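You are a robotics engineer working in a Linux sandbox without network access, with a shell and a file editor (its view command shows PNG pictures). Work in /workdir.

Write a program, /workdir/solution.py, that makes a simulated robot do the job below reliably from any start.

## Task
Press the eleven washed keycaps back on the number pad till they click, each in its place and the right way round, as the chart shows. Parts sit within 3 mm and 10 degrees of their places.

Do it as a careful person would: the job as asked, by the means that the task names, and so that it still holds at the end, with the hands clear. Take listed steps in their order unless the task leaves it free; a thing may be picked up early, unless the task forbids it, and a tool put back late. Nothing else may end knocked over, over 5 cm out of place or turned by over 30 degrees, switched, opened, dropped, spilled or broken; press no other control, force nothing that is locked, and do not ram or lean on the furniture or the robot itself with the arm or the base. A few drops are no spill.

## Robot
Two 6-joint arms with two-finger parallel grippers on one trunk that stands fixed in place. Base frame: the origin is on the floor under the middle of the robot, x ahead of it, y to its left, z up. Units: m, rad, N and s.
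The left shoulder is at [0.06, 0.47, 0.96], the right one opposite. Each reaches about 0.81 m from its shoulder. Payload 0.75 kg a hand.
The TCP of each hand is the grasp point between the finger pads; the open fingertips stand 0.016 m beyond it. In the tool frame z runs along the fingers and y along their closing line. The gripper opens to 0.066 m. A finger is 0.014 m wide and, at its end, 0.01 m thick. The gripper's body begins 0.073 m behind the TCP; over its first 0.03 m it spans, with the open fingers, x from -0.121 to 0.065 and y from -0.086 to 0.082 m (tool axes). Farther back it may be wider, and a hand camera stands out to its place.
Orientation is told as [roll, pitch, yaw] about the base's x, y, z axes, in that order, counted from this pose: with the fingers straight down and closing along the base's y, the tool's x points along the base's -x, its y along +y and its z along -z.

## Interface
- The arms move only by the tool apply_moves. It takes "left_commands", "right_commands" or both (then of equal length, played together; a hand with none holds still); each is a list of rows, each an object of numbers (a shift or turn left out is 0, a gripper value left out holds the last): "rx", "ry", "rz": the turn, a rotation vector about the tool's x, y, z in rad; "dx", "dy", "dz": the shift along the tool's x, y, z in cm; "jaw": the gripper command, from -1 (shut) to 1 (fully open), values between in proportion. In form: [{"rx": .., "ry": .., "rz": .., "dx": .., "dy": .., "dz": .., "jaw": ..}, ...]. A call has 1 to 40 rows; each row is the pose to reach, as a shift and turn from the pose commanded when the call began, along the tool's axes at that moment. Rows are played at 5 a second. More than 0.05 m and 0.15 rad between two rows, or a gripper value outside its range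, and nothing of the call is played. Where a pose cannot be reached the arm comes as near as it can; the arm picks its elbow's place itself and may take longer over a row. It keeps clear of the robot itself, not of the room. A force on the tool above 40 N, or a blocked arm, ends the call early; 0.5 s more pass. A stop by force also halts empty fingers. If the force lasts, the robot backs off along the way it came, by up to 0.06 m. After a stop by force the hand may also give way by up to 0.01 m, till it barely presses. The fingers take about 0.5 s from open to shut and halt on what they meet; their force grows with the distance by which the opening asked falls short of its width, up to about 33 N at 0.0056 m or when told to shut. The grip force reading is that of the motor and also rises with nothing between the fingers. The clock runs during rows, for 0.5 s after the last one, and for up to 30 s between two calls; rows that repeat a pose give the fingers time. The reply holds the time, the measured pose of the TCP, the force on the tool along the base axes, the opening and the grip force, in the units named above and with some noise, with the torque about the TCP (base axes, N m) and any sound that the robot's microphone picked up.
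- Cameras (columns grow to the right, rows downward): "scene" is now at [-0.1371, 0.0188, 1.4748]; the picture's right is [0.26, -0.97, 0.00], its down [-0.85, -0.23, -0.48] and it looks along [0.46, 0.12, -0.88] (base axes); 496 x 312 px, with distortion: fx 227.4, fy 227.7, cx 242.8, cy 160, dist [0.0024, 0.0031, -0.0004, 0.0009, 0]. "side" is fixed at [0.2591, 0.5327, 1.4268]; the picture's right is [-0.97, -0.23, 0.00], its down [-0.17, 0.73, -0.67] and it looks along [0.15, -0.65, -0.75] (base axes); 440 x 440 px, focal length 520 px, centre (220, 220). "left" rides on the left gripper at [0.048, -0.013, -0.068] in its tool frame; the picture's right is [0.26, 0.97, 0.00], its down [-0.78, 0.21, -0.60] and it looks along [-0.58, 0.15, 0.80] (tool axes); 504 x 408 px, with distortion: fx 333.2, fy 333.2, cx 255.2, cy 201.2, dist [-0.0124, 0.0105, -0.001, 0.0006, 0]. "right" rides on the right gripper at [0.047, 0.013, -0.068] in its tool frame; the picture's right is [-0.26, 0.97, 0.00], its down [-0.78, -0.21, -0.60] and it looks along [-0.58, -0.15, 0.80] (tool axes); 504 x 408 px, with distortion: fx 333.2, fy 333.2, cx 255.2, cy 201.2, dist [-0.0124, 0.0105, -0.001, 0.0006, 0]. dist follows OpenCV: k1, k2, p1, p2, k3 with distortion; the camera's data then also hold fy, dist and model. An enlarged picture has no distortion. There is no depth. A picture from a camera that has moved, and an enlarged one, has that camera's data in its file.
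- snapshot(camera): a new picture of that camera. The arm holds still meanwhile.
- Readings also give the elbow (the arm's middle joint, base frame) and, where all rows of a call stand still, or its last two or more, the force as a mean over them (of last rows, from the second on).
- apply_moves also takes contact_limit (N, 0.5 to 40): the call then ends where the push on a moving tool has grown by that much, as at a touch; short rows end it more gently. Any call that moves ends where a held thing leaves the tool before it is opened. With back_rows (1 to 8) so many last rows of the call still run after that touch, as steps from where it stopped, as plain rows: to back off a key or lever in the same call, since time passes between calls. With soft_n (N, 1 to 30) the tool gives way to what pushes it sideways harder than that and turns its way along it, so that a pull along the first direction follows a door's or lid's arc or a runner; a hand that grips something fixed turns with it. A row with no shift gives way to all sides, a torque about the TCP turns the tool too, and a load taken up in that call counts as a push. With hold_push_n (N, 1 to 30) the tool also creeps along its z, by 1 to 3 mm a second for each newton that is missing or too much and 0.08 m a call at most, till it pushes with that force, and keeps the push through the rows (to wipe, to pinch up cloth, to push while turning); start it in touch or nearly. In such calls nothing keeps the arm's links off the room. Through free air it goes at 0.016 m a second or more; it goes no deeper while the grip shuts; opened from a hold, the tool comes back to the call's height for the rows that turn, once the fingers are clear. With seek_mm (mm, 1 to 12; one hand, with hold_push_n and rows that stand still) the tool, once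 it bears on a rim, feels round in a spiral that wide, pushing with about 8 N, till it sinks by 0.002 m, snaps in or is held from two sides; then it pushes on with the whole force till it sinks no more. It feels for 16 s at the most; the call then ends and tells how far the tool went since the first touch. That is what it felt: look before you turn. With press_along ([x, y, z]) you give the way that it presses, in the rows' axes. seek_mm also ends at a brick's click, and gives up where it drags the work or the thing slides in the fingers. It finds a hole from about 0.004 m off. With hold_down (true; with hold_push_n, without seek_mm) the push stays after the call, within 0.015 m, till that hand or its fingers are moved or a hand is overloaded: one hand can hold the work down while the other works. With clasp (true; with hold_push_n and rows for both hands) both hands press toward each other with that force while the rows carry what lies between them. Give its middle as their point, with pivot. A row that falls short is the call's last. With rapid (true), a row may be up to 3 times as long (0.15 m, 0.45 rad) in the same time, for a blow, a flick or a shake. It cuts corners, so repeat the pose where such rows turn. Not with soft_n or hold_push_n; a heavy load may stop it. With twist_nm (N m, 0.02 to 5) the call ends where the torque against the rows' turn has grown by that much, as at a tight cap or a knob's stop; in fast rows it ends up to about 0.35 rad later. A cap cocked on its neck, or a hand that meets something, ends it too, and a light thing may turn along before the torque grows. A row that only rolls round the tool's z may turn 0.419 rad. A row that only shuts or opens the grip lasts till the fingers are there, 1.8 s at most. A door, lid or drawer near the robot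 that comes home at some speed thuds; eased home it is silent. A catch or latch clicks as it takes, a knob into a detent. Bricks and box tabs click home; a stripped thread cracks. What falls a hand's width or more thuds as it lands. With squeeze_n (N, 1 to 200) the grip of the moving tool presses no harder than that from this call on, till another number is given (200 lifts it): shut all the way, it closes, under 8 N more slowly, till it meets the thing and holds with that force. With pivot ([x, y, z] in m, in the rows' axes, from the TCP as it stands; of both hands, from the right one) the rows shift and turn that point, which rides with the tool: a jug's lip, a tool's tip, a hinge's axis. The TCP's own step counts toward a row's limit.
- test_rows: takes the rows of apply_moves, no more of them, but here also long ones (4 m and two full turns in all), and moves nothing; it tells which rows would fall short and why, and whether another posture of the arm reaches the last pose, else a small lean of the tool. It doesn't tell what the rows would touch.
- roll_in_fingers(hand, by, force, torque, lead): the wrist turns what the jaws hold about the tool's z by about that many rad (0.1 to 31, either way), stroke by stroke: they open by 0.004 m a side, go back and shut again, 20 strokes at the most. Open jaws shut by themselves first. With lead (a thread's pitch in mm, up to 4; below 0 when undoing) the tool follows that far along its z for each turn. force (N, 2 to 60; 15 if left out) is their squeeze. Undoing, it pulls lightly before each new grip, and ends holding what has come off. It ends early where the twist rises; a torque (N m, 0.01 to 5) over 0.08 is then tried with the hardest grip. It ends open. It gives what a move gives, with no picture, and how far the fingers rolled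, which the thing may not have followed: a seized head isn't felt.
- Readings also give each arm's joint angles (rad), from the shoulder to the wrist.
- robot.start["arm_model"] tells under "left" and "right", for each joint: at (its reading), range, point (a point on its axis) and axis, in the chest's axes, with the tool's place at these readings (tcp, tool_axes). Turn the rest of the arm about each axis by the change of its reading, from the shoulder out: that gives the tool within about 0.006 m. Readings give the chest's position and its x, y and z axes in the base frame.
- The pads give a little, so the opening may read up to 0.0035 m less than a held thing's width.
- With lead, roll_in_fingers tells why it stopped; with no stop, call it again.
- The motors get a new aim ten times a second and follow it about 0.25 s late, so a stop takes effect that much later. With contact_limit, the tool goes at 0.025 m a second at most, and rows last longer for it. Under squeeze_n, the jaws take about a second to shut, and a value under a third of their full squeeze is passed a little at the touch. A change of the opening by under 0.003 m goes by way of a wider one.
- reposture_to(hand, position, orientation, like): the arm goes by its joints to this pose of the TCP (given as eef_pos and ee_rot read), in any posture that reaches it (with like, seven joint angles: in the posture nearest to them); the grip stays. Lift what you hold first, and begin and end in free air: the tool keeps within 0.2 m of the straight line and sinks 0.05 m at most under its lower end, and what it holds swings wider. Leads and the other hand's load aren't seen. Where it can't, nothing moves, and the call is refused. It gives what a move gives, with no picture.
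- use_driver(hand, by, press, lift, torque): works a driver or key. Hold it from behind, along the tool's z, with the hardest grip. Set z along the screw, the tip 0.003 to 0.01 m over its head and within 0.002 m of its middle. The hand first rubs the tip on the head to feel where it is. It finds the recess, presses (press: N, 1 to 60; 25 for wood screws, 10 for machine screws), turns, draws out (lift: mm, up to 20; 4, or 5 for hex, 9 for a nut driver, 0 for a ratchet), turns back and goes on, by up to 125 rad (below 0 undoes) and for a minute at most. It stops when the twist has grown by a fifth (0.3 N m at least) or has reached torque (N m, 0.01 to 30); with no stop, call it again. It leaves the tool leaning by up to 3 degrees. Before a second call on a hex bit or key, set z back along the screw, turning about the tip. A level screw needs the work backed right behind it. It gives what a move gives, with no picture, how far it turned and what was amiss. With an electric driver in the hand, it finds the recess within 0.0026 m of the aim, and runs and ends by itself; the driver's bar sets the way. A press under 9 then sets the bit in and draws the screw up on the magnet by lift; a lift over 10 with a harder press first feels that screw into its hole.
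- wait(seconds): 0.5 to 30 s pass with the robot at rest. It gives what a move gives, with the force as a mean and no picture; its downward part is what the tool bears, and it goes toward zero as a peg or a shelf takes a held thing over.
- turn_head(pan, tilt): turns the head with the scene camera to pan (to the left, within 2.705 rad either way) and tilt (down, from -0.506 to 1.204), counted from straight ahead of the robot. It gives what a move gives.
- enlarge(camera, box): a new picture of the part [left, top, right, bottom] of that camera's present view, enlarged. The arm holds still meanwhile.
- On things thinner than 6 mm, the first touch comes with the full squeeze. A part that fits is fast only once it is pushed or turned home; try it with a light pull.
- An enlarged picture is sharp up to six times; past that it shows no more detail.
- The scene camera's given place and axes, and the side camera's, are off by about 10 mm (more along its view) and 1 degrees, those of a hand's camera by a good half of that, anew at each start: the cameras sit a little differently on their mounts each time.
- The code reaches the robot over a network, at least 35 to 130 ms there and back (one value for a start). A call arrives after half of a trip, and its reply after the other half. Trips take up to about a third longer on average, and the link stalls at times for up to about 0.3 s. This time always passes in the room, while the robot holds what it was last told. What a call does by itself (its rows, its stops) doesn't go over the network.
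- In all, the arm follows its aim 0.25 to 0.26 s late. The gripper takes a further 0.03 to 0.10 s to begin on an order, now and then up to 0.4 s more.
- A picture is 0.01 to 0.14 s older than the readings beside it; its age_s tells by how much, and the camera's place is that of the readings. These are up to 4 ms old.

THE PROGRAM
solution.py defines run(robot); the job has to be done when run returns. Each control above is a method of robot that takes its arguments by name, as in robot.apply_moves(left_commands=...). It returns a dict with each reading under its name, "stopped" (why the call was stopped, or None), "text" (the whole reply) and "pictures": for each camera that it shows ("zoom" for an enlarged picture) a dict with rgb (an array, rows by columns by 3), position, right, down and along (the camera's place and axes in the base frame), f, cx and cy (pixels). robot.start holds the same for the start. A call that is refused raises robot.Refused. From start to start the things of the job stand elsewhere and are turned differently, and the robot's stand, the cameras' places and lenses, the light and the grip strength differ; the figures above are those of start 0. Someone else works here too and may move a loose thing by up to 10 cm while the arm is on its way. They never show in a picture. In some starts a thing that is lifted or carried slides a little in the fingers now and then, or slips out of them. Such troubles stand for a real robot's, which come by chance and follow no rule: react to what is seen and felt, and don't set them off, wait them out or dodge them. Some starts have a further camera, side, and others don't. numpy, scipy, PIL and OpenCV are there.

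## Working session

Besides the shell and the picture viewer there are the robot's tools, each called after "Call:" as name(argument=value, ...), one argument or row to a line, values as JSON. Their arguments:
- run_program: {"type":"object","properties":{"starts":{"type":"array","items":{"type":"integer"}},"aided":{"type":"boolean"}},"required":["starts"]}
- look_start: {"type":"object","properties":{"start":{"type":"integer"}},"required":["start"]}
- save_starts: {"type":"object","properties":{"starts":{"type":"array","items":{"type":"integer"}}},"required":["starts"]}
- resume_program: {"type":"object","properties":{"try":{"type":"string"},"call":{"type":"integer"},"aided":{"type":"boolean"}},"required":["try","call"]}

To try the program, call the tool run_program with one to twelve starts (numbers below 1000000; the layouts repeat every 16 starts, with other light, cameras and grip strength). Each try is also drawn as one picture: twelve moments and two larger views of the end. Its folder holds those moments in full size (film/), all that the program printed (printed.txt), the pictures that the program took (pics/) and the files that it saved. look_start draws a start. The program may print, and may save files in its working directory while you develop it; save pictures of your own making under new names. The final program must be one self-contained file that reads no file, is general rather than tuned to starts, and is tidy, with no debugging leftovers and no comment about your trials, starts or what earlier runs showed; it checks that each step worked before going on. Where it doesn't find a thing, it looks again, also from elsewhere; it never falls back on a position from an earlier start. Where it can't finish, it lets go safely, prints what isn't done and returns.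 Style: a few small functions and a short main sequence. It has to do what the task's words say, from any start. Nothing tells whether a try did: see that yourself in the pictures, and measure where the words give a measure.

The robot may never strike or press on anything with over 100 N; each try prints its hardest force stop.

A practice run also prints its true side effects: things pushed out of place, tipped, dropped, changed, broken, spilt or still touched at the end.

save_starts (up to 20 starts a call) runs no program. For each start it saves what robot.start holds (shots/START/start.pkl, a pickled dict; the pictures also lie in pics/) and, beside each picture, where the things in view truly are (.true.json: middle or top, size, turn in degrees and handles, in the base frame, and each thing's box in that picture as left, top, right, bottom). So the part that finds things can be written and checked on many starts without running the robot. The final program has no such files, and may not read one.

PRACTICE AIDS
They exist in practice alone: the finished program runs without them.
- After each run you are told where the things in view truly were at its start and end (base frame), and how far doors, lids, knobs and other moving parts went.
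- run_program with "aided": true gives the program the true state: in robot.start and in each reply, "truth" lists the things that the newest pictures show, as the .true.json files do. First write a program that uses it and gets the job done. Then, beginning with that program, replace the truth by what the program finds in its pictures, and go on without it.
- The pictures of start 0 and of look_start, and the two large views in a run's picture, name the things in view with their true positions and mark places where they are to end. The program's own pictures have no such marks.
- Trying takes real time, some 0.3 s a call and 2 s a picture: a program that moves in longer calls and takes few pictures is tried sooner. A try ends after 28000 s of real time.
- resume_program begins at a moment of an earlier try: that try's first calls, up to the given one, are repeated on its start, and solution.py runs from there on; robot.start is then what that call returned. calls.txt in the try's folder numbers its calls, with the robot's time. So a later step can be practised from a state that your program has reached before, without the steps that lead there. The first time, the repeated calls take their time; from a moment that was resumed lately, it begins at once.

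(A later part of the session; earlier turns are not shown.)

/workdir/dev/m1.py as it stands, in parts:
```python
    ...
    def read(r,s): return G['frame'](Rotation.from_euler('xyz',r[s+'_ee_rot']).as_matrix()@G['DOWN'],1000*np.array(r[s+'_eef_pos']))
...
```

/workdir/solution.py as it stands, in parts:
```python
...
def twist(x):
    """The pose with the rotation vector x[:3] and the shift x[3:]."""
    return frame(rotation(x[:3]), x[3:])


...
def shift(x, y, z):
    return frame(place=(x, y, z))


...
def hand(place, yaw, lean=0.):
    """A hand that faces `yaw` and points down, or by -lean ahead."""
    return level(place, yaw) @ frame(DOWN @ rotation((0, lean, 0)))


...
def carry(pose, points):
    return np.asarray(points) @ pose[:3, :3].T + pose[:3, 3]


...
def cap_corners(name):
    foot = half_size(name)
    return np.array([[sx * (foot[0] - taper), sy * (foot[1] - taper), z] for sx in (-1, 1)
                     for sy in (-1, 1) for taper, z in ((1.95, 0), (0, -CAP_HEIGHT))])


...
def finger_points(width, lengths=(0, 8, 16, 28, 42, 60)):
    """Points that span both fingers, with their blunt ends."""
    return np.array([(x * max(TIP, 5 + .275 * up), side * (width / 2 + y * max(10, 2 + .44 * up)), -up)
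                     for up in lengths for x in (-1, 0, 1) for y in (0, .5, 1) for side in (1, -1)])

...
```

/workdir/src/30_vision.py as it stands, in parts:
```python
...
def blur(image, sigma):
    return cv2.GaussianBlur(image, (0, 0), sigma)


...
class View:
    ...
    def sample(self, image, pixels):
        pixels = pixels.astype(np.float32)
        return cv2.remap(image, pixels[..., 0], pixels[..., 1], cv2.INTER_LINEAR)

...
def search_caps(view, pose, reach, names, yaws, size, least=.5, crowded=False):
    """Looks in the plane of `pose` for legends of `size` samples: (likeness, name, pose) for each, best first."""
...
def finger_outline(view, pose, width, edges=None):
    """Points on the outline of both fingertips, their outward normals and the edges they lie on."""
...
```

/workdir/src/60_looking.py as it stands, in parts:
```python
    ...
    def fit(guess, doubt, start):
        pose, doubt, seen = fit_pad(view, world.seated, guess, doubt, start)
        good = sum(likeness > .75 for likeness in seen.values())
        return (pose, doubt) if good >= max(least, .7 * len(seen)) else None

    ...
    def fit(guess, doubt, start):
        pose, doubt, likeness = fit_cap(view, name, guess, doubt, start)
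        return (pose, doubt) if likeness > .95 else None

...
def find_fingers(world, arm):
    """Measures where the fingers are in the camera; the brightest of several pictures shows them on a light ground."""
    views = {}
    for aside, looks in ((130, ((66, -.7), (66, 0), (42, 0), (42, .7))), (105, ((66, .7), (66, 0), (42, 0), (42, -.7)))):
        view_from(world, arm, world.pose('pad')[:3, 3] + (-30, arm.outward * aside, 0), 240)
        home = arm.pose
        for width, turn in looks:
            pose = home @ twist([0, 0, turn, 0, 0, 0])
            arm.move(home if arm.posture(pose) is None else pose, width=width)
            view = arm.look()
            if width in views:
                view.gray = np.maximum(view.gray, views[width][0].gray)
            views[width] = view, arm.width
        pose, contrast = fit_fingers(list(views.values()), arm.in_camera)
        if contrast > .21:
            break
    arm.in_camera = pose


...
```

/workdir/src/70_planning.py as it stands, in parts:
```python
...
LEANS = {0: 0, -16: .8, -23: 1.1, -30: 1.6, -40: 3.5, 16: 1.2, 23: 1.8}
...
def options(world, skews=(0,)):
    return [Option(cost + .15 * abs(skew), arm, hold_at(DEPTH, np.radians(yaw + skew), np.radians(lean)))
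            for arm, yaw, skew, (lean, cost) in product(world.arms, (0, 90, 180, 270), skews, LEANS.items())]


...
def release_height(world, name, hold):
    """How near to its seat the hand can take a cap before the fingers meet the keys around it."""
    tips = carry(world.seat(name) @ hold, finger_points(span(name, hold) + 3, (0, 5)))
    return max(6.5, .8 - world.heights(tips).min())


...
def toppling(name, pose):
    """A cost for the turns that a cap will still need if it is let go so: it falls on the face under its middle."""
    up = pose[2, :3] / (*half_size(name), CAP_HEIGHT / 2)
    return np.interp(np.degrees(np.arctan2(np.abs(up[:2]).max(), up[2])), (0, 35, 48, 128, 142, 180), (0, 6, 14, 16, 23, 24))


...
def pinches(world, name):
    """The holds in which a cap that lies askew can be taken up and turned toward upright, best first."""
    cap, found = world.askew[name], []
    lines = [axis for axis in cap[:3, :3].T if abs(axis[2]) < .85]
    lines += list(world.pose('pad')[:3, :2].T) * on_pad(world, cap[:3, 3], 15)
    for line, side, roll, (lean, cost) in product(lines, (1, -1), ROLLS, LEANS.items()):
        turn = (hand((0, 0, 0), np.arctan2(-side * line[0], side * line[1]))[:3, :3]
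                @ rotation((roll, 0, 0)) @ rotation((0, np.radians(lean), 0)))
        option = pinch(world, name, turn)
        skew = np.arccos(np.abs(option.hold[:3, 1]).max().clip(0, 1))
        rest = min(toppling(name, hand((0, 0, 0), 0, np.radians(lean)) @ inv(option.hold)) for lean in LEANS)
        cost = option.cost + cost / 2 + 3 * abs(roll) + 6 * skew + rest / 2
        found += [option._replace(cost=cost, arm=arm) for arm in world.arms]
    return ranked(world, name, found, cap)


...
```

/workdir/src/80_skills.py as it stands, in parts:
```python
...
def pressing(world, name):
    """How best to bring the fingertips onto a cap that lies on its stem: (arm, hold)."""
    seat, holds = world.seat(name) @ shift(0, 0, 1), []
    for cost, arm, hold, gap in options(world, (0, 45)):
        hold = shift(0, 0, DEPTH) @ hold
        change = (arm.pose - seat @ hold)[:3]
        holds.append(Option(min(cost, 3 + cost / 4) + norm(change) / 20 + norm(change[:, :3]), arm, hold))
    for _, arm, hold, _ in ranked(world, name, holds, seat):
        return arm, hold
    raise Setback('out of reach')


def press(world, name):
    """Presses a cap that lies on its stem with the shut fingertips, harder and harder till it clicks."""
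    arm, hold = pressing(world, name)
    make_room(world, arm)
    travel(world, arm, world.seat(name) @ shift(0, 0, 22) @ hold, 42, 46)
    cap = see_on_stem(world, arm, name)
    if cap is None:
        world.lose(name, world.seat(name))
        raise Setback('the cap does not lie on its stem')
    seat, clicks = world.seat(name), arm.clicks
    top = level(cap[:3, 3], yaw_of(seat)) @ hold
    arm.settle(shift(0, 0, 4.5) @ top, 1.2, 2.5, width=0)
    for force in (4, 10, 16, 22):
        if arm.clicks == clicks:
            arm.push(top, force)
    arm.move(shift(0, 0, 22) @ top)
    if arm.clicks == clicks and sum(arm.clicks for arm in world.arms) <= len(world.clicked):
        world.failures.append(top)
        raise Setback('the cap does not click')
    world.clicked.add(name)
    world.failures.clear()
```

```bash
cd /workdir && cat > dev/stat.py <<'EOF'
import re,sys,glob
rows=[]
for f in sum((glob.glob(a) for a in sys.argv[1:]),[]):
    L=open(f).read().split('\n')
    for i,l in enumerate(L[:-1]):
        m=re.search(r'let go yaw (\S+) lean (\S+) roll (\S+) .*low (\S+) from xyz \[(.*?)\] rot \[(.*?)\]',l)
        if m and 'lies' in L[i+1]:
            p=[float(v) for v in m[5].split()]
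            if abs(p[0])>3 or abs(p[1])>3: continue
            k=re.search(r'lies xyz \[(.*?)\] rot \[(.*?)\]',L[i+1])
            rows.append((p[2],m[2],m[3],p[:2],k and k[1],k and k[2],f.split('/')[1]))
for r in sorted(rows,key=lambda r:r[0]):
    if r[0]>9.3 or r[5] is None or abs(float(r[5].split()[2]))>2.5 or abs(float(r[2]))>3: print(*r)
print(len(rows))
EOF
python3 dev/stat.py 'runs/*/loud.txt' 'runs/02[123]*/printed.txt'; grep -n "== 2" -A12 runs/027_start44/loud.txt | head -20 | cut -c1-170;  grep -h -E "pinch|lifted|\^|DROP|found" runs/027_start44/loud.txt | sed -n 8,50p | cut -c1-150
```

```text
4.1 -1 -9 [0.4, 0.2] -0.   0.   1.2 -0.  0. -0. 023_start27
5.0 -0 10 [0.4, 0.1] -0.8  1.8  1.1 -0.  0. -0. 027_start37
5.0 -1 12 [-0.2, 0.3] -0.1  0.1  1.6 -1.  0. -0. 022_start5
5.3 -7 0 [-0.3, -1.0] 0.5 0.4 1.7 -1. -0.  3. 022_start3
5.3 -30 -0 [0.4, -0.1]  0.1 -0.   1.   0. -0. -3. 021_start10
5.7 -0 -11 [-0.1, 0.7] 0.4 0.4 1.2 1. 0. 0. 023_start27
5.8 -15 -1 [-0.6, -0.3] 0.1 0.2 1.3  0. -0.  5. 021_start6
5.9 0 -10 [0.8, -0.1] -0.1 -0.   1.3  0. -0.  0. 021_start7
6.1 0 -9 [0.3, -0.1] -0.  -0.4  0.9 -0.  0.  0. 023_start27
6.1 -16 0 [-0.2, 1.0] 0.1 0.2 1.6 0. 1. 4. 021_start7
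6.2 0 -12 [0.3, 0.3] 0.1 0.1 1.3  1. -0.  0. 023_start25
6.3 -1 8 [-0.6, 0.9] -0.  -0.3  1.8 -0.  0. -1. 023_start25
6.3 -0 -1 [0.6, 0.4] 0.  0.  1.2 -0.  1.  7. 021_start7
6.4 -0 10 [0.8, -0.7] -0.1  0.4  1.3 0. 0. 0. 022_start11
6.7 -16 -4 [0.2, -0.7] -0.1 -0.1  1.  -1. -0. -0. 021_start6
6.7 -0 6 [-0.1, -0.6]  0.1 -0.2  1.1  0.  1. -3. 022_start14
6.8 0 -9 [-0.5, -0.7] 0.1 0.2 1.2  1. -1.  0. 027_start50
6.8 0 -12 [-0.4, -0.4] 0.1 0.1 1.2  0. -1.  0. 021_start6
7.1 1 -9 [0.3, 0.4] -0.1 -0.   1.3 -0.  1. -0. 027_start63
7.1 0 9 [-0.1, -0.4] -0.  -0.3  1.2 -1. -0.  2. 021_start6
7.2 -0 -9 [0.2, -0.4] 0.3 0.  1.4 -1.  0.  1. 023_start21
7.2 -0 -12 [-0.1, 0.9]  0.3 -0.1  1.2 -1.  0. -0. 022_start11
7.3 -0 6 [0.3, -0.2] 0.2 0.2 1.2 -0.  1. -0. 023_start21
7.3 1 -9 [0.8, 0.3] -0.1 -0.2  1.7 -1.  0. -0. 021_start6
7.6 -16 1 [0.7, -0.4] None None 023_start28
9.0 -16 1 [0.7, 0.6]  0.1 -0.   1.  0. 0. 6. 023_start28
9.2 -15 0 [1.0, -0.1] 0.1 0.1 1.2  1.  0. -7. 023_start25
9.4 -0 -10 [0.2, -0.4] 0.3 0.  1.1  0. -0.  0. 021_start6
9.4 -29 0 [-0.4, -0.1]  1.  -1.2  0.7 -0. -0. -1. 021_start1
9.5 -23 -1 [0.5, -0.6] -1.3 -0.2  1.1 -0.  0.  4. 027_start37
9.5 0 -1 [-0.9, -0.3] -0.2 -0.1  1.9 -0. -0. -0. 027_start63
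9.5 -30 -0 [0.6, 0.3] 0. 0. 1. 0. 0. 0. 027_start44
9.5 -23 1 [1.0, 0.4]  0.2 -0.1  1.7  0. -0.  7. 023_start28
9.6 -0 10 [0.1, -0.1] 0.  0.1 1.2 -0. -0.  0. 022_start3
9.6 23 1 [0.3, -0.3] None None 022_start14
9.7 0 -0 [0.9, 0.1] -0.3 -0.2  0.8  0.  0. -0. 023_start27
9.7 -16 0 [-0.2, -0.2] -0.   0.1  0.9 -0.  0.  0. 027_start50
9.8 -23 -0 [0.7, -0.5] 0.3 0.3 1.1  0. -0. -0. 021_start1
10.4 -0 8 [0.3, -0.1] -0.2 -0.   1.9 0. 0. 0. 023_start21
10.4 -30 0 [0.2, 0.7]  0. -0.  1. 0. 1. 0. 027_start50
10.4 -0 10 [0.7, 0.4] -0.1 -0.   1.5 -0.  0. -0. 027_start50
10.5 -1 -1 [0.7, -0.9]  0.  -0.1  1.6 -0. -1.  3. 023_start21
10.5 -15 0 [0.6, -0.0] -0.2 -0.4  1.7 -0. -0. -1. 021_start6
10.5 -1 -10 [0.3, -0.1] -0.2 -0.2  1.4 -0. -0. -0. 021_start6
10.8 0 -8 [0.4, -0.5]  0.3 -0.5  0.8  0. -0. -0. 021_start1
11.1 -1 12 [0.3, -0.4] -0.   0.   1.3  0. -0.  0. 027_start50
11.2 -0 -11 [0.1, 0.1] 0.3 0.2 1.2  0.  0. -8. 027_start63
11.4 -0 12 [-1.1, 0.2] -0.2 -0.1  1.3 -1.  0.  2. 027_start50
15.2 -11 -10 [-0.8, 1.0] None None 023_start21
16.0 38 -1 [-3.0, 0.2] None None 022_start3
133
117:1140 #649 == 2 right cost 3.1 yaw 0 lean 16 roll at [ 500. -180.] 
118-1166 #666   held yaw -1 lean 15 roll 0 xy [-4.6 -0. ] low -8.1 w 16.4 n5
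119-1183 #678   let go yaw -1 lean 15 roll 0 xy [-4.5 -0. ] low -8.1 from xyz [ 0.7 -0.1  8.8] rot [-0. -0.  0.] elbow 0.65 n4
120-1189 #683   lies xyz [-0.1  0.1  1.8] rot [-1.  1.  0.] T[-1 -1 -5] t0
121-1197 #689   ^ the cap does not click T[ 2 -2 -5] t21
122-1202 #692   lies False T[ 2 -2 -5] t21
123-1202 #692   ^ the cap does not lie on its stem T[ 2 -2 -5] t21
124-1206 #695   lies False T[ 2 -2 -5] t21
125-1212 #699   found 2 askew [ 3  0 -4] t20 T[ 2 -2 -5] t21
126-1212 #699   pinch l gap 9 cost 10.9 firm 7.9 axis [-0.9 -0.  -0.3] yaw 91 lean -30 roll -0 z -6.4
127-1244 #713   lifted w 16.6 T[ 0 -1 11] t1
128-1244 #713   put down at tilt 24
129-1252 #716   let go yaw 101 lean -27 roll -20 xy [-1.1  0.5] low -17.1 from xyz [-33.1 -76.2 -11.2] rot [-15.  19.   8.] elbow 1.38 n6
--
131:1258 #720 == 2 left cost 1.2 yaw 90 lean -23 ro at [409.  59.] 
132-1277 #731   held yaw 90 lean -23 roll -0 xy [0.  6.4] low -8.0 w 15.6 n5
133-1281 #733 DROP 2 seat
134-1283 #734   ^ dropped T[ 9  0 -5] t104
135-1286 #737   lies False T[ 9  0 -5] t104
136-1292 #741   found 2 askew [ 9  1 -5] t104 T[ 9  0 -5] t104
 217 #117   lifted w 36.0 T[-20 -68  -7] t100
 232 #124   found 0 upright T[-14 -64 -23] t0
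 397 #236 DROP 5 seat
 399 #237   ^ dropped T[-1 10 -6] t141
 408 #244   found 5 askew [-1 11 -5] t139 T[-1 10 -6] t141
 408 #244   pinch r gap 9 cost 19.1 firm 7.3 axis [ 1.   0.1 -0.2] yaw 87 lean -16 roll 10 z -3.3
 433 #257   lifted w 17.6 T[-1 11 12] t143
 461 #271   found 5 askew [107  17 -21] t100 T[107  15 -21] t100
 461 #271   pinch r gap 9 cost 13.6 firm 8.0 axis [ 1.  -0.2  0. ] yaw 177 lean 16 roll -10 z -20.4
 480 #281   lifted w 18.1 T[107  16  -6] t100
 494 #288   found 5 upright T[104  24 -23] t0
 565 #333 DROP 6 seat
 566 #334   ^ dropped T[ 0 -9 -6] t41
 575 #341   found 6 askew [ 0 -8 -6] t40 T[ 0 -9 -6] t41
 575 #341   pinch r gap 9 cost 17.8 firm 2.9 axis [-1. -0. -0.] yaw 90 lean -23 roll 0 z 0.8
 600 #356   ^ stopped in row 4 (right hand): the held thing left the tool; T[-1 -9 -6] t40
 610 #363   found 6 askew [-1 -8 -5] t44 T[-1 -9 -6] t40
 610 #363   pinch r gap 5 cost 17.7 firm 6.5 axis [-0.  -0.7  0.7] yaw -180 lean -30 roll 0 z -6.8
 637 #378   ^ stopped in row 5 (right hand): the held thing left the tool; T[ 1 -9 -6] t64
 647 #385   found 6 askew [ 1 -9 -5] t65 T[ 1 -9 -6] t64
 647 #385   pinch l gap 9 cost 15.5 firm 5.3 axis [-1. -0. -0.] yaw 91 lean -40 roll -0 z 0.8
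 692 #406   ^ stopped in row 4 (left hand): the held thing left the tool;  T[  1 -10  -6] t42
 702 #413   found 6 askew [ 1 -8 -6] t42 T[  1 -10  -6] t42
 702 #413   pinch r gap 9 cost 23.6 firm 3.1 axis [ 1.  0. -0.] yaw -90 lean 23 roll -0 z 0.5
 737 #428   ^ the fingers are empty T[ 1 -8 -6] t42
 749 #436   found 6 askew [ 1 -9 -3] t52 T[ 1 -8 -6] t42
 749 #436   pinch r gap 9 cost 24.4 firm 6.3 axis [-0.1 -0.3  0.9] yaw 171 lean -28 roll 19 z -0.1
 782 #450   ^ the fingers are empty T[ 0 -9 -6] t43
 792 #457   found 6 askew [-1 -8 -5] t44 T[ 0 -9 -6] t43
 792 #457   pinch l gap 9 cost 29.1 firm 3.3 axis [-1.   0.  -0.1] yaw 90 lean -23 roll 0 z 0.5
 828 #473   ^ stopped in row 4 (left hand): the held thing left the tool;  T[ 1 -8 -6] t44
 837 #480   found 6 askew [ 1 -8 -6] t44 T[ 1 -8 -6] t44
 837 #480   pinch r gap 5 cost 27.4 firm 4.2 axis [ 0.   0.7 -0.7] yaw 0 lean 16 roll -0 z -6.8
 887 #502   ^ the fingers are empty T[ 0 -9 -6] t41
 900 #510   found 6 askew [-1 -8 -6] t40 T[ 0 -9 -6] t41
 900 #510   pinch r gap 9 cost 32.8 firm 3.2 axis [ 1.  -0.   0.1] yaw -90 lean 23 roll -0 z 0.5
 936 #526   ^ stopped in row 1 (right hand): the held thing left the tool; T[-3 -6 -4] t27
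 936 #526   pinch r gap 5 cost 36.7 firm 2.9 axis [-0.  -0.8  0.7] yaw -180 lean -16 roll -0 z -6.5
 968 #542   lifted w 18.4 T[-1 -8  6] t26
 982 #549   found 6 upright T[ 80  15 -23] t0
1093 #615 DROP 8 way
1095 #616   ^ dropped T[-91 -20 -23] t0
1100 #619   found 8 upright T[-91 -20 -23] t0
```

```bash
cd /workdir && cp -r src out/src_v6 && cat src/[1-9]*.py > solution.py && python3 dev/lint.py; awk 'length>120 {print FILENAME":"FNR": "$0}' src/*.py | cut -c1-220; cat src/30_vision.py; cut -c1-125 src/15_legends.py | sed -n '1,12p;40,70p'
```

```text
unused globals ['run']
long lines [471, 475, 598, 826, 1174, 1196, 1340, 1415, 1435, 1496]
src/30_vision.py:271:             rise = np.gradient(view.sample(blur(view.gray, .7), points[:, None] + normals[:, None] * offsets[:, None]), axis=1)
src/30_vision.py:275:             jacobian = np.stack([((finger_outline(view, pose @ twist(nudge), width, edges)[0] - points) * normals).sum(1)
src/35_shapes.py:116:               for tilt, ways in ((0, 1), (.5, 6), (.8, 10), (1.05, 14)) for way in np.linspace(0, 2 * np.pi, ways, False)]
src/40_arm.py:146:         """Goes through postures on straight lines, and ends in the middle of the joints' slack, where they don't creep."""
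src/60_looking.py:67:         for _, _, pose in search_caps(view, guess @ twist([*tilt, 0, 0, 0, 0]), reach, [name], range(-24, 25, 8), 30)[:1]:
src/60_looking.py:89:     return max(((likeness, name, pose) for name, pose, _, likeness in fits), key=lambda fit: fit[0], default=(0, '', rough))
src/60_looking.py:233:     for aside, looks in ((130, ((66, -.7), (66, 0), (42, 0), (42, .7))), (105, ((66, .7), (66, 0), (42, 0), (42, -.7)))):
src/70_planning.py:51:     drops = [option._replace(cost=option.cost + (release_height(world, name, option.hold) > 8) * (.5 + 3 * (name == '0')))
src/70_planning.py:71:     return np.interp(np.degrees(np.arctan2(np.abs(up[:2]).max(), up[2])), (0, 35, 48, 128, 142, 180), (0, 6, 14, 16, 23, 24))
src/70_planning.py:132:     lowest = min(carry(cap, cap_corners(arm.holding))[:, 2].min(), carry(tips, finger_points(arm.width, [0]))[:, 2].min())
# ---------------------------------------------------------------- pictures

def blur(image, sigma):
    return cv2.GaussianBlur(image, (0, 0), sigma)


def disc(size):
    return cv2.getStructuringElement(cv2.MORPH_ELLIPSE, (int(size) | 1,) * 2)


def shrunk(image, count):
    return cv2.resize(image, (count, count), interpolation=cv2.INTER_AREA)


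def dark_marks(patch, size):
    """How much darker each point is than its surroundings, for strokes under `size` samples wide."""
    ground = cv2.morphologyEx(patch, cv2.MORPH_CLOSE, disc(size))
    return (ground - patch) / (ground + 8)


def light_marks(patch, size):
    ground = cv2.morphologyEx(patch, cv2.MORPH_OPEN, disc(size))
    return (patch - ground) / (ground + 8)


def read_legends():
    sheet = cv2.imdecode(np.frombuffer(base64.b64decode(LEGEND_SHEET), np.uint8), 0)
    return {name: np.float32(tile[::-1] > 0) for name, tile in zip(SEATS, np.split(sheet, len(SEATS)))}


INK = read_legends()
MISMATCH = None, None, 0.
ALL_ROUND = range(0, 360, 12)


def legend(name, count):
    """A key's legend on count x count samples over 14 mm, with y growing with the row."""
    return shrunk(INK[name], count)


def grid(middle, half, count):
    """count x count points that cover a level square."""
    steps = (np.arange(count) + .5) * 2 * half / count - half
    x, y = np.meshgrid(steps, steps)
    return np.dstack([x, y, 0 * x]) + middle


class View:
    """One picture without distortion. Its methods take a thing's pose in the camera's frame."""

    def __init__(self, picture):
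        rgb = picture['rgb'].astype(np.float32)
        self.gray = rgb.mean(2)
        self.red = (rgb[..., 0] - rgb[..., 1:].mean(2)) / (rgb.sum(2) + 40)
        self.tone = np.log(rgb + 12)
        self.clear = np.ones_like(self.gray)
        self.focal, self.centre = picture['f'], np.array([picture['cx'], picture['cy']])

    def pixels(self, pose, points):
        points = carry(pose, points)
        return self.centre + self.focal * points[..., :2] / np.maximum(points[..., 2:], 1)

    def sample(self, image, pixels):
        pixels = pixels.astype(np.float32)
        return cv2.remap(image, pixels[..., 0], pixels[..., 1], cv2.INTER_LINEAR)

    def hide(self, pose, corners):
        """Marks what a convex body covers."""
        hull = cv2.convexHull(np.int32(self.pixels(pose, corners).clip(-3e4, 3e4)))
        cv2.fillConvexPoly(self.clear, hull, 0)

    def flat(self, image, pose, points):
        """The image at a grid of points, and where these are in plain sight."""
        pixels = self.pixels(pose, points)
        return self.sample(image, pixels), self.sample(self.clear, pixels) > .99


def camera_pose(picture):
    axes = np.array([picture[axis] for axis in ('right', 'down', 'along')]).T
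    return frame(Rotation.from_matrix(axes).as_matrix(), 1000 * np.array(picture['position']))


def slides(pose, points):
    """How far points seem to move within their level plane for each part of a small twist."""
    ray = points - inv(pose)[:3, 3]
    moves = np.concatenate([np.cross(np.eye(3), points[:, None]), np.eye(3) + 0 * points[:, None]], 1)
    return (moves[..., :2] - moves[..., 2:] * (ray[:, None, :2] / ray[:, None, 2:])).transpose(0, 2, 1)


def legend_terms(view, pose, name, middle, soft):
    """Compares a legend with the picture: (Jacobian, residual, likeness), or None if it is hidden."""
    count = 35 if soft > .45 else 70
    step = 14 / count
    points = grid(middle, 7, count)
    patch, clear = view.flat(view.gray, pose, grid(middle, 7, 140))
    patch, clear = shrunk(patch, 70), shrunk(np.float32(clear), count) > .99
    patch = shrunk(light_marks(patch, 15) if name in FIXED else dark_marks(patch, 19), count)
    clear &= np.abs(points - middle).max(2) < 6.5
    pixel = norm(carry(pose, middle)) / view.focal
    ink = blur(legend(name, count), .7 * pixel / step + .1)
    if (ink * clear).sum() < .45 * ink.sum():
        return None
    weight = blur(np.float32(clear), soft / step) + 1e-6
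    patch, ink = (blur(image * clear, soft / step) / weight for image in (patch, ink))
    slope = np.dstack(np.gradient(ink, step)[::-1])[clear]
    patch, ink, points = patch[clear], ink[clear], points[clear]
    shading = np.c_[np.ones(len(ink)), (points - middle)[:, :2]]
    jacobian = -np.einsum('ni,nij->nj', slope, slides(pose, points))
    columns = np.c_[patch, ink, jacobian]
    columns -= shading @ np.linalg.lstsq(shading, columns, rcond=None)[0]
    patch, ink, jacobian = columns[:, 0], columns[:, 1], columns[:, 2:]
    likeness = patch @ ink / (norm(patch) * norm(ink) + 1e-9)
    if likeness < .3:
        return MISMATCH
    residual = patch * (ink @ ink) / (patch @ ink) - ink
    trust = 1 / (1 + (residual / (3 * np.median(np.abs(residual)) + .15)) ** 2)
    gain = np.sqrt(trust) * step / (.08 + .25 * pixel + 1.5 * (1 - likeness))
    return jacobian * gain[:, None], residual * gain, likeness


def stem_terms(view, pose, name, covered, soft):
    """Compares the middle of a bare red stem with the picture, as legend_terms does."""
    middle = SEATS[name] + STEM_MIDDLE
    ray = inv(pose)[:3, 3] - middle
    path = middle + np.outer(np.linspace(-1, 9, 11), ray / ray[2])
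    for key in covered:
        if (np.abs(path - SEATS[key])[:, :2] < half_size(key) + 2.5 - .17 * np.arange(11)[:, None]).all(1).any():
            return None
    points = grid(middle, 8, 64)
    patch, clear = view.flat(view.red, pose, points)
    count, labels, stats, _ = cv2.connectedComponentsWithStats(np.uint8(blur(patch, 1) > .1))
    if not clear[20:44, 20:44].all():
        return None
    if count < 2:
        return MISMATCH
    blob = labels == 1 + stats[1:, 4].argmax()
    rim = cv2.dilate(np.uint8(blob), disc(5)) > 0
    if not 7 < blob.sum() / 16 < 20 + 25 * norm(ray[:2]) / ray[2] or not clear[rim].all():
        return None
    sigma = .12 + .25 * norm(ray) / view.focal + soft / 4
    offset = (points[blob].mean(0) - middle)[:2]
    return slides(pose, middle[None])[0] / sigma, offset / sigma, 1 - norm(offset) / (4 + 8 * soft)


def fit_pose(marks, guess, doubt, start=None):
    """Refines a pose on the marks that marks(pose, soft) reports.

    Gives the pose, its covariance and the likeness of each mark that was in sight.
    """
    prior = inv(doubt)
    pose = guess if start is None else start
    for soft, least in zip((1., .8, .6, .5, .3, .2, .2, .2), (.3, .4, .5, .6, .6, .65, .7, .7)):
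        terms = {name: term for name, term in marks(pose, soft).items() if term}
        good = [term for term in terms.values() if term[2] > least]
        known = prior + sum(jacobian.T @ jacobian for jacobian, _, _ in good)
        pull = sum(jacobian.T @ residual for jacobian, residual, _ in good)
        pose = pose @ twist(np.linalg.solve(known, pull - prior @ untwist(inv(guess) @ pose)))
    return pose, inv(known), {name: term[2] for name, term in terms.items()}


def fit_cap(view, name, guess, doubt, start=None):
    pose, doubt, seen = fit_pose(
        lambda pose, soft: {name: legend_terms(view, pose, name, np.zeros(3), soft)}, guess, doubt, start)
    return pose, doubt, seen.get(name, 0.)


def fit_pad(view, seated, guess, doubt, start=None):
    covered = FIXED + list(seated)
    return fit_pose(lambda pose, soft: {
        name: legend_terms(view, pose, name, SEATS[name], soft) if name in covered
        else stem_terms(view, pose, name, covered, soft) for name in SEATS}, guess, doubt, start)


def peak(scores):
    row, column = np.unravel_index(scores.argmax(), scores.shape)
    return scores[row, column], row, column


def normalised(rows):
    rows = rows - rows.mean(-1, keepdims=True)
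    return rows / np.sqrt((rows ** 2).sum(-1, keepdims=True) + .0004 * rows.shape[-1])


@cache
def template(name, yaw, size, margin):
    """A legend turned by `yaw` degrees, with a blank margin."""
    tile = np.pad(blur(legend(name, size), .6), margin)
    turn = cv2.getRotationMatrix2D(((len(tile) - 1) / 2,) * 2, -yaw, 1)
    return cv2.warpAffine(tile, turn, tile.shape)


def search_caps(view, pose, reach, names, yaws, size, least=.5, crowded=False):
    """Looks in the plane of `pose` for legends of `size` samples: (likeness, name, pose) for each, best first."""
    step, margin = 14 / size, 0 if crowded else size // 6
    side = size + 2 * margin
    inside = norm(grid(np.zeros(3), 7, side), axis=2) < (6.8 if crowded else 10)
    count = 2 * round(reach / step) + side
    points = grid(np.zeros(3), count * step / 2, count)
    patch, clear = view.flat(blur(view.gray, .4 * step * view.focal / norm(pose[:3, 3])), pose, points)
    marks = dark_marks(patch, 4 / step) * cv2.erode(np.uint8(clear), disc(3))
    trials = list(product(names, yaws))
    bank = normalised(np.array([template(name, yaw, size, margin)[inside] for name, yaw in trials]))
    scores = (normalised(row[:, inside]) @ bank.T for row in sliding_window_view(marks, (side, side)))
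    best, choice = map(np.array, zip(*((row.max(1), row.argmax(1)) for row in scores)))
    found = []
    while best.max() > least:
        score, row, column = peak(best)
        name, yaw = trials[choice[row, column]]
        place = points[row, column] + np.array([1, 1, 0]) * (side - 1) * step / 2
        found.append((score, name, pose @ level(place, np.radians(yaw))))
        cv2.circle(best, (int(column), int(row)), round(12 / step), 0, -1)
    return found


def search_pad(view, pose, reach, seated, yaws):
    """Looks for the pad's stems and legends around `pose`: (marks that agree, pose)."""
    count, rim = 2 * round(reach), 60
    points = grid(np.zeros(3), count / 2 + rim, count + 2 * rim)
    shrink = .4 * view.focal / norm(pose[:3, 3]) + .01
    red, clear = view.flat(blur(view.red, shrink), pose, points + STEM_MIDDLE)
    stems = blur(np.clip((red - blur(red, 5)) / .08, 0, 1) * clear, 1.3)
    gray, clear = view.flat(blur(view.gray, shrink), pose, points)
    clear = cv2.erode(np.uint8(clear), disc(5))
    light = blur(np.clip(light_marks(gray, 5) / .5, 0, 1) * clear, 1.5) * .7
    dark = blur(np.clip(dark_marks(gray, 5) / .3, 0, 1) * clear, 2.)
    best = 0, pose
    for yaw in np.radians(yaws):
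        total = np.zeros((count, count), np.float32)
        for name, seat in SEATS.items():
            x, y, _ = np.round(carry(level(np.zeros(3), yaw), seat)).astype(int) + rim
            total += (light if name in FIXED else dark if name in seated else stems)[y:y + count, x:x + count]
        score, row, column = peak(total)
        if score > best[0]:
            best = score, pose @ level(points[row + rim, column + rim], yaw)
    return best


def finger_outline(view, pose, width, edges=None):
    """Points on the outline of both fingertips, their outward normals and the edges they lie on."""
    corners = view.pixels(pose, np.vstack([finger_corners(width, side, 22) for side in (1, -1)]))
    if edges is None:
        hulls = [first + cv2.convexHull(np.float32(corners[first:first + 8]), returnPoints=False).ravel()
                 for first in (0, 8)]
        edges = np.array([(a, b, part) for hull in hulls for a, b in zip(hull, np.roll(hull, -1))
                          if min(a % 8, b % 8) < 4 and a // 2 != b // 2 for part in np.linspace(.1, .9, 9)])
    first, last = corners[edges[:, 0].astype(int)], corners[edges[:, 1].astype(int)]
    along = (last - first) / norm(last - first, axis=1)[:, None]
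    return first + edges[:, 2:] * (last - first), along[:, ::-1] * (1, -1), edges


def fit_fingers(views, guess):
    """The hand's pose in its camera's frame, from (view, opening) pairs that show the dark fingers."""
    def contrast(pose, reach):
        total = 0
        for view, width in views:
            points, normals, _ = finger_outline(view, pose, width)
            outer, inner = view.sample(view.gray, np.stack([points + reach * normals, points - reach * normals]))
            total += np.clip((outer - inner) / (outer + inner + 20), -.25, .25).mean()
        return total / len(views)

    pose = guess
    for step, span in ((3, 5), (1, 2)):
        steps = step * (np.indices((2 * span + 1,) * 3).reshape(3, -1).T - span)
        pose = max((pose @ shift(*offset) for offset in steps), key=lambda trial: contrast(trial, 3 * step))
    prior = inv(spread(.4, 10))
    for reach in (6, 4, 3, 2, 2):
        known, pull = prior.copy(), -prior @ untwist(inv(guess) @ pose)
        for view, width in views:
            points, normals, edges = finger_outline(view, pose, width)
            offsets = np.arange(-reach, reach + .1, .25)
            rise = np.gradient(view.sample(blur(view.gray, .7), points[:, None] + normals[:, None] * offsets[:, None]), axis=1)
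            top = np.maximum(rise - .6 * rise.max(1, keepdims=True), 0) + 1e-9
            residual = top @ offsets / top.sum(1)
            weight = np.clip(rise.max(1) - 1, 0, 1) / (1 + (4 * residual / reach) ** 2) / .6 ** 2
            jacobian = np.stack([((finger_outline(view, pose @ twist(nudge), width, edges)[0] - points) * normals).sum(1)
                                 for nudge in 1e-4 * np.eye(6)], 1) / 1e-4
            known += jacobian.T @ (jacobian * weight[:, None])
            pull += jacobian.T @ (residual * weight)
        pose = pose @ twist(np.linalg.solve(known, pull))
    return pose, contrast(pose, 2)


# What is printed on the keys: a one-bit PNG with one 14 mm tile a key, in the order of SEATS.
LEGEND_SHEET = """
iVBORw0KGgoAAAANSUhEUgAAAKgAAAsoAQAAAABAh9g7AAASvUlEQVR42u1dv4/kyHX+is1bUsB4mla0weKasnNjHPkECDs8w4H+
BDsxBvY/cAYcjAH5unRQIMCwdYAiAwY0jpTKmYLDiXe+YJ1YkzmyzF0soAEMC9z1AmavOP0csH/Uj4/d5PTM/rp6wc3OuzePrGLV
q/e9evUKCPQKSElHZfdrZP1Abv9qU+Ba3GullFJFj2xFuAVKwtX0ISJErwLjRj3vuyTcmMqmaKmGhnAzqiFHPbgni3XnOA3WOzXY
Y5jojXq+G5ONN51jctMeDS3hZj2yDeHmVLbYdNn+Fm/m6/7+VUA5VO9k25F79cYYLptuu3evbLbt3hvOzXzb6XtljU4f9TT6KW72
vqpPdrDeaO/H3KchHmX7BIe1OL0zq7w8UEP2dqw4gbZ0ZNnTdZ9NgD99I77bqcakmmqcrhlT4FxJnfyomVdKKmPyRUiRxfpZhMzQ
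ED+L8WefPEH8JDVk008/x9UX0Xn6k9aavhVQQUN/x3wH3TEzPFnLChY/faaMyRxtpnbNV0jDWMWOjfrWY6iVrFK6s6q77Vns2lA1
vH+rG38LhYy8WQ1BCUDhgdVn3aCq9e8Z3KZ4aP3svuZEmqR8H+eJNIbscrUKtWjs/m3LGuU1LsPUDRRoD80M78r094k/eQwoHzvN
RaSmoNfz4iPqVMWAoTiyXJjC4WaWe2+D6MzhFjssV+r5mK0ScdCXAl6Idm2pEqkwEx+/XaC2W7rTb0xkeciqJ0C7cWxfp8ckB/rg
Hj5e9mFp7WsQ+1uaqCPzELZGbiCXaLNmZs5I6WaFTEQqbyVDuwk0bNcsZ+3dfGRjEq1lry0fOoIxVJ963EsAF+zVpCIgicy3yeY/
JveIBkFmIuK3uG9mLRSbQxVO3XmhgAtcuqNjxwzwsOkKBrOxTmzU0mxcZEx2GTfWC4fbDp4X2R3Nt/pWkKURrRiDeSNjqHt/l4iY
5sqZ9qzyuSl9sZmwc1R5z+kqtn9R9JwTbmiDa4rJ6hF2Z6oviN0xi7DdKCvi3eWGHY3R3ku9c0Vw+rek3Jxwv8gyJvucZtQIH7+f
YLYa5h9v3qzEQ8zbKR7i/H9Fb4d+pbSspkJhzrfFh40GzlOzUGIdXV0CHwLXbW6OqGrlUSxtC9MADerWHn0l2kKTsxoFar2yByYe
8teAtHsOQazf6ontOx5e17+/svyHEtI5nzH5Qt+0+7cAGsRAmdt+1EMApXZzDzQKIHZ8xEnbIkXq+JMPGuTQ0GKPqErVpzjFx6hV
tdV7IdNf+ONBQ7v2d6EioHyB/8LnXhQrUKBAzBVrKHIh3uADMyVhW8sL/vG3G9yHAoo3NcWbBUWWOUWWmedzCa0MRNCtsmvXmfVp
PesZAZWPUCYi8O9OiWnMcWWxmF0n3jaL3qYjvKDGWnDWXCema6/3B93f0ovqxmBI0FtEMyqb0woSFEMqVq8YxwwBzuu+Kpqaca9p
K1rKvaLcnHFlDPavKZfW4/fvTrFdujFZwQZNRTj6aQej/H05vX7YZdg4683T1UM1DN3ht53oFXfWozc9OJLDbkmp6d9NZUn7jFVd
bmCcJOirr7z9DI1/mwmAxL/tcznCPgi3BNoaEUPOel463JrBFyRWNdzd65t984mVe3vFAJTQ9ZihLXwUPBVOf9SCVAH47kQDqV8F
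oAC8MxWLOAcQOVVVf74EIPIn7ujLAOCJbTDzp81/vKcWspguDNkCOPkSWCQnpT0lixMAKJ2qtX9VANBfmE9rNvVp3ZFaAe36+G/H
fTRZ5bFalitpKxpNKq0X6rgPrzWZLb+N2frWOMu0FZ8UFgV0z1w96sTe9+OIOfCZx/37UpEdkC8vvfWtAS6LBrl4WVnHI7wVKlvR
pTJ9/oSoOm2ohqvhpjxQoLeFjhlzxlYyvvtwj960OaOnU3JgWyzCyoaNXU9YLQEIjZT15Mhqhk3BsWkxyCvOqIYcErETdC/9m09Q
oKE3n9S0iltFslFFSv8+FNjnN3caIdXdeHc4AoSHmqkP3nsD4kFP49yb7IvoAWh8FDoI3H1c9Ua9mRkUUcPwZns77xCBIbWBGpZj
nxaPuJe2L5LjI7WCyubIaMwmJ97rfRInOJWWRHIqTJZ+JKfe0Q+7EeDuPmut3rDOEnj7/sJjQZoGNmbm7ZmRGTMqB66xUtCreybL
4L6Mo/M3wiJOSkxdl+k8mTaY167vkmax0tcut/nPT6Jn/+DpfVri8sJ/hyomWTLVM5TPiVfR04qCcducyt6n0bpE0zX2I/q0lHEf
3WPchaa9/s+UWw/8QrrnTPx7VBY6Y3rPZiQ22M4+d7mNxjVPbTgtw5QNFChQoEBvLSlha+wxLb5+akSezD2qdGg8iuPNCKw+bYzh
/k6KwTVckYHVKRvjI+a9sukr9V79uH01UkPtcesRGhr0Vfr1EVXbM/jYSW7h8R2Nl0TFjI7J2siZNh4XMFkgNwrBx7q2uBPhNy4l
fLYwpPZFljPZ5xnjCq+O8QPMSt88lqie+bKR2lqjrWwVPf4nMmPjqmTzuHzic/lNb3Wqnx1mzzKQWsw9sn13sqjBNTPeH/FmBeV+
r9F+rs+kQfFNj3tUt26eNiYiparbRHtPk6lfz7EB5lVif81rBeBTtQhTOFCgQIECBdpLc8p1q1xHnatTENGJ1DNfNkZ6VhL/IfZW
/u29E6di1vhMusxHtcmi33oV5eQ3sNLQExGROtkmSxqnW++Tp0n7i+0tUwqwMvs6xkHYVN9IQ3tH+Hg5TFa5kHBfPxhupxh6r7sv
LMUj8y8+6LY328Qu9ajk70T80q5zJTQ/dR5OWwUKFChQoECBAgU6iDRjJjXzlVN6WjSLGTen3nYx+PaKPpJDb/xQt48vdnD7Kj7d
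zb0lcU/NreEa0h7Z5hX2WXYLeus7ebO8R7Z6hb1TGLtJt1nZdS7DZUUObhvToO6oz4RVthqpt2VczWUbxi0vt1zjCorfLcMSFChQ
oECBAgUKtJu+w11S5nNNDA/NREkFUTCleYMnPVVYYl9Bb71XkuEag2W4dqoP8VPTW/GgS4/Ls93aW3maTxN5/ff5LGnOqWgDSmy9
ePmL54/CxAwUKFCgQIECBQoUKFCg10GnIsZVTisEvs7tVBaqc0qYOtWqcou7xtfZAAyZ2Zj8rakJ1dxYQw3rZ2THDi4GfItV2nU4
wxQoUKBAgQIFCnS3pGh+1L3tJTRWhmBOuFnP7SBMb95768hQboH4Tfag3yJu2dO/hz9tX6bvnvt5J2CpyV2l6sLSsN6mW9WfjjZ/
3glpgxs7LYwsUOfenMvalhkj/ma9kxsz6dCv2dxQQ7VHtja49R7ZyuA2zrhyvtDq9w2WvgCw1P/mKEzYecixlYH4+y6/drPwzeW2
B/ZOn16WqV5R2ZpmiTfkWnBgEs7dBgoUKFCgQIECvY44hfyGcKfC7nzMjLs3LfQV+dxit/eamB7opmzOrLZlO27uoLrWfICZTzup
7ZK2sr7CdqV+LfsYOMPEvi9WpARE5PuObIew+I3lZw43RwT31iSRGhPZVgay72FaN3HNTSreZ/EOf92pTpSNwAx159v7mPe/fdmc
Yb3rFRKwv9BTC42suRfkTUSARMr5el/ZvBGz9J5W0FacrJ4Wb7kKmFYmOt204n5qgOdNxaGkG0CR0w/n0Pw21bIu9/evBtAKqqpy
v+HfLlCX1vw6FWnxAYBJa8P2ykVgAKQNZitQoECB7oj+H+Chen+/hqIcAAAAAElFTkSuQmCC
"""
```

```bash
cd /workdir && python3 - <<'EOF'
def sub(p,a,b):
    s=open(p).read(); assert s.count(a)==1,(p,a); open(p,'w').write(s.replace(a,b))
sub('src/30_vision.py',"""            rise = np.gradient(view.sample(blur(view.gray, .7), points[:, None] + normals[:, None] * offsets[:, None]), axis=1)
""","""            strip = points[:, None] + normals[:, None] * offsets[:, None]
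            rise = np.gradient(view.sample(blur(view.gray, .7), strip), axis=1)
""")
sub('src/30_vision.py',"""            jacobian = np.stack([((finger_outline(view, pose @ twist(nudge), width, edges)[0] - points) * normals).sum(1)
                                 for nudge in 1e-4 * np.eye(6)], 1) / 1e-4
""","""            nudged = [finger_outline(view, pose @ twist(nudge), width, edges)[0] for nudge in 1e-4 * np.eye(6)]
            jacobian = ((nudged - points) * normals).sum(2).T / 1e-4
""")
sub('src/35_shapes.py',"""              for tilt, ways in ((0, 1), (.5, 6), (.8, 10), (1.05, 14)) for way in np.linspace(0, 2 * np.pi, ways, False)]
""","""              for tilt, ways in ((0, 1), (.5, 6), (.8, 10), (1.05, 14))
              for way in np.linspace(0, 2 * np.pi, ways, False)]
""")
sub('src/40_arm.py','"""Goes through postures on straight lines, and ends in the middle of the joints\' slack, where they don\'t creep."""',
 '"""Goes straight through postures, and ends in the middle of the joints\' slack, where they don\'t creep."""')
sub('src/60_looking.py',"""        for _, _, pose in search_caps(view, guess @ twist([*tilt, 0, 0, 0, 0]), reach, [name], range(-24, 25, 8), 30)[:1]:
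""","""        plane = guess @ twist([*tilt, 0, 0, 0, 0])
        for _, _, pose in search_caps(view, plane, reach, [name], range(-24, 25, 8), 30)[:1]:
""")
sub('src/60_looking.py',"""    return max(((likeness, name, pose) for name, pose, _, likeness in fits), key=lambda fit: fit[0], default=(0, '', rough))
""","""    return max(((likeness, name, pose) for name, pose, _, likeness in fits),
               key=lambda fit: fit[0], default=(0, '', rough))
""")
sub('src/60_looking.py',"""    for aside, looks in ((130, ((66, -.7), (66, 0), (42, 0), (42, .7))), (105, ((66, .7), (66, 0), (42, 0), (42, -.7)))):
""","""    for aside, swing in ((130, .7), (105, -.7)):
""")
sub('src/60_looking.py',"for width, turn in looks:","for width, turn in ((66, -swing), (66, 0), (42, 0), (42, swing)):")
sub('src/70_planning.py',"""    drops = [option._replace(cost=option.cost + (release_height(world, name, option.hold) > 8) * (.5 + 3 * (name == '0')))
             for option in options(world)]
""","""    long_drop = 3.5 if name == '0' else .5
    drops = [option._replace(cost=option.cost + long_drop * (release_height(world, name, option.hold) > 8))
             for option in options(world)]
""")
sub('src/70_planning.py',"""    return np.interp(np.degrees(np.arctan2(np.abs(up[:2]).max(), up[2])), (0, 35, 48, 128, 142, 180), (0, 6, 14, 16, 23, 24))
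""","""    tilt = np.degrees(np.arctan2(np.abs(up[:2]).max(), up[2]))
    return np.interp(tilt, (0, 35, 48, 128, 142, 180), (0, 6, 14, 16, 23, 24))
""")
sub('src/70_planning.py',"""    lowest = min(carry(cap, cap_corners(arm.holding))[:, 2].min(), carry(tips, finger_points(arm.width, [0]))[:, 2].min())
    return shift(*spot - cap[:2, 3], world.bench + 1 - lowest) @ cap
""","""    points = np.vstack([carry(cap, cap_corners(arm.holding)), carry(tips, finger_points(arm.width, [0]))])
    return shift(*spot - cap[:2, 3], world.bench + 1 - points[:, 2].min()) @ cap
""")
sub('src/70_planning.py',"""        rest = min(toppling(name, hand((0, 0, 0), 0, np.radians(lean)) @ inv(option.hold)) for lean in LEANS)
""","""        rest = min(toppling(name, hand((0, 0, 0), 0, np.radians(other)) @ inv(option.hold)) for other in LEANS)
""")
sub('src/80_skills.py',"""    for cost, arm, hold, gap in options(world, (0, 45)):""","""    for cost, arm, hold, _ in options(world, (0, 45)):""")
sub('src/80_skills.py',"sum(arm.clicks for arm in world.arms)","sum(either.clicks for either in world.arms)")
EOF
for f in src/[1-9]*.py; do python3 - "$f" <<'EOF'
import sys
p=sys.argv[1]; s=open(p).read().strip('\n')+'\n'
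open(p,'w').write(s+('' if '90_' in p else '\n' if ('10_' in p) else '\n\n'))
EOF
done
cat src/[1-9]*.py > solution.py; python3 dev/lint.py; grep -n -B4 -A3 '^# -----' solution.py | cut -c1-80 | head -60; python3 -c "import solution"; cp solution.py out/final_v2.py
```

```text
unused globals ['run']
long lines []
99-v+HfLlCX1vw6FWnxAYBJa8P2ykVgAKQNZitQoECB7oj+H+Chen+/hqIcAAAAAElFTkSuQmCC
100-"""
101-
102-
103:# ---------------------------------------------------------------- geometry
104-
105-def frame(turn=np.eye(3), place=(0., 0., 0.)):
106-    pose = np.eye(4)
--
198-    return np.array([(x * max(TIP, 5 + .275 * up), side * (width / 2 + y * m
199-                     for up in lengths for x in (-1, 0, 1) for y in (0, .5, 
200-
201-
202:# ---------------------------------------------------------------- pictures
203-
204-def blur(image, sigma):
205-    return cv2.GaussianBlur(image, (0, 0), sigma)
--
481-        pose = pose @ twist(np.linalg.solve(known, pull))
482-    return pose, contrast(pose, 2)
483-
484-
485:# ---------------------------------------------------------------- caps that
486-
487-FACES = np.array([(0, 4, 6, 2), (1, 3, 7, 5), (0, 2, 3, 1), (4, 5, 7, 6), (0
488-CAP_MIDDLE = np.array([0, 0, -CAP_HEIGHT / 2])
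--
681-        cv2.circle(odd, (int(column), int(row)), 12, 0, -1)
682-    return found
683-
684-
685:# ---------------------------------------------------------------- arms
686-
687-JOINTS = [0, 1, 3, 4, 5, 6]
688-NEARLY_STRAIGHT, EMPTY = .3, 6.
--
901-            view.hide(self.in_camera, finger_corners(self.width - .8, side, 
902-        return view
903-
904-
905:# ---------------------------------------------------------------- what is w
906-
907-DECK_FRONT, DECK_TOP = 180., 845.
908-USUAL_BENCH, SWITCH_TOP, STEM_TOP = 760., -11.5, -7.3
--
1024-    change = untwist(inv(expected[0]) @ pose)
1025-    return np.sqrt(change @ np.linalg.solve(expected[1], change))
1026-
1027-
1028:# ---------------------------------------------------------------- getting 
1029-
1030-BODY = np.array(list(product(np.linspace(-124, 62, 8), np.linspace(-86, 86,
1031-
--
1109-    if stopped or np.abs(arm.command - arm.angles).max() > .08:
1110-        arm.reset(arm.angles)
1111-
1112-
1113:# ---------------------------------------------------------------- looking
1114-
```

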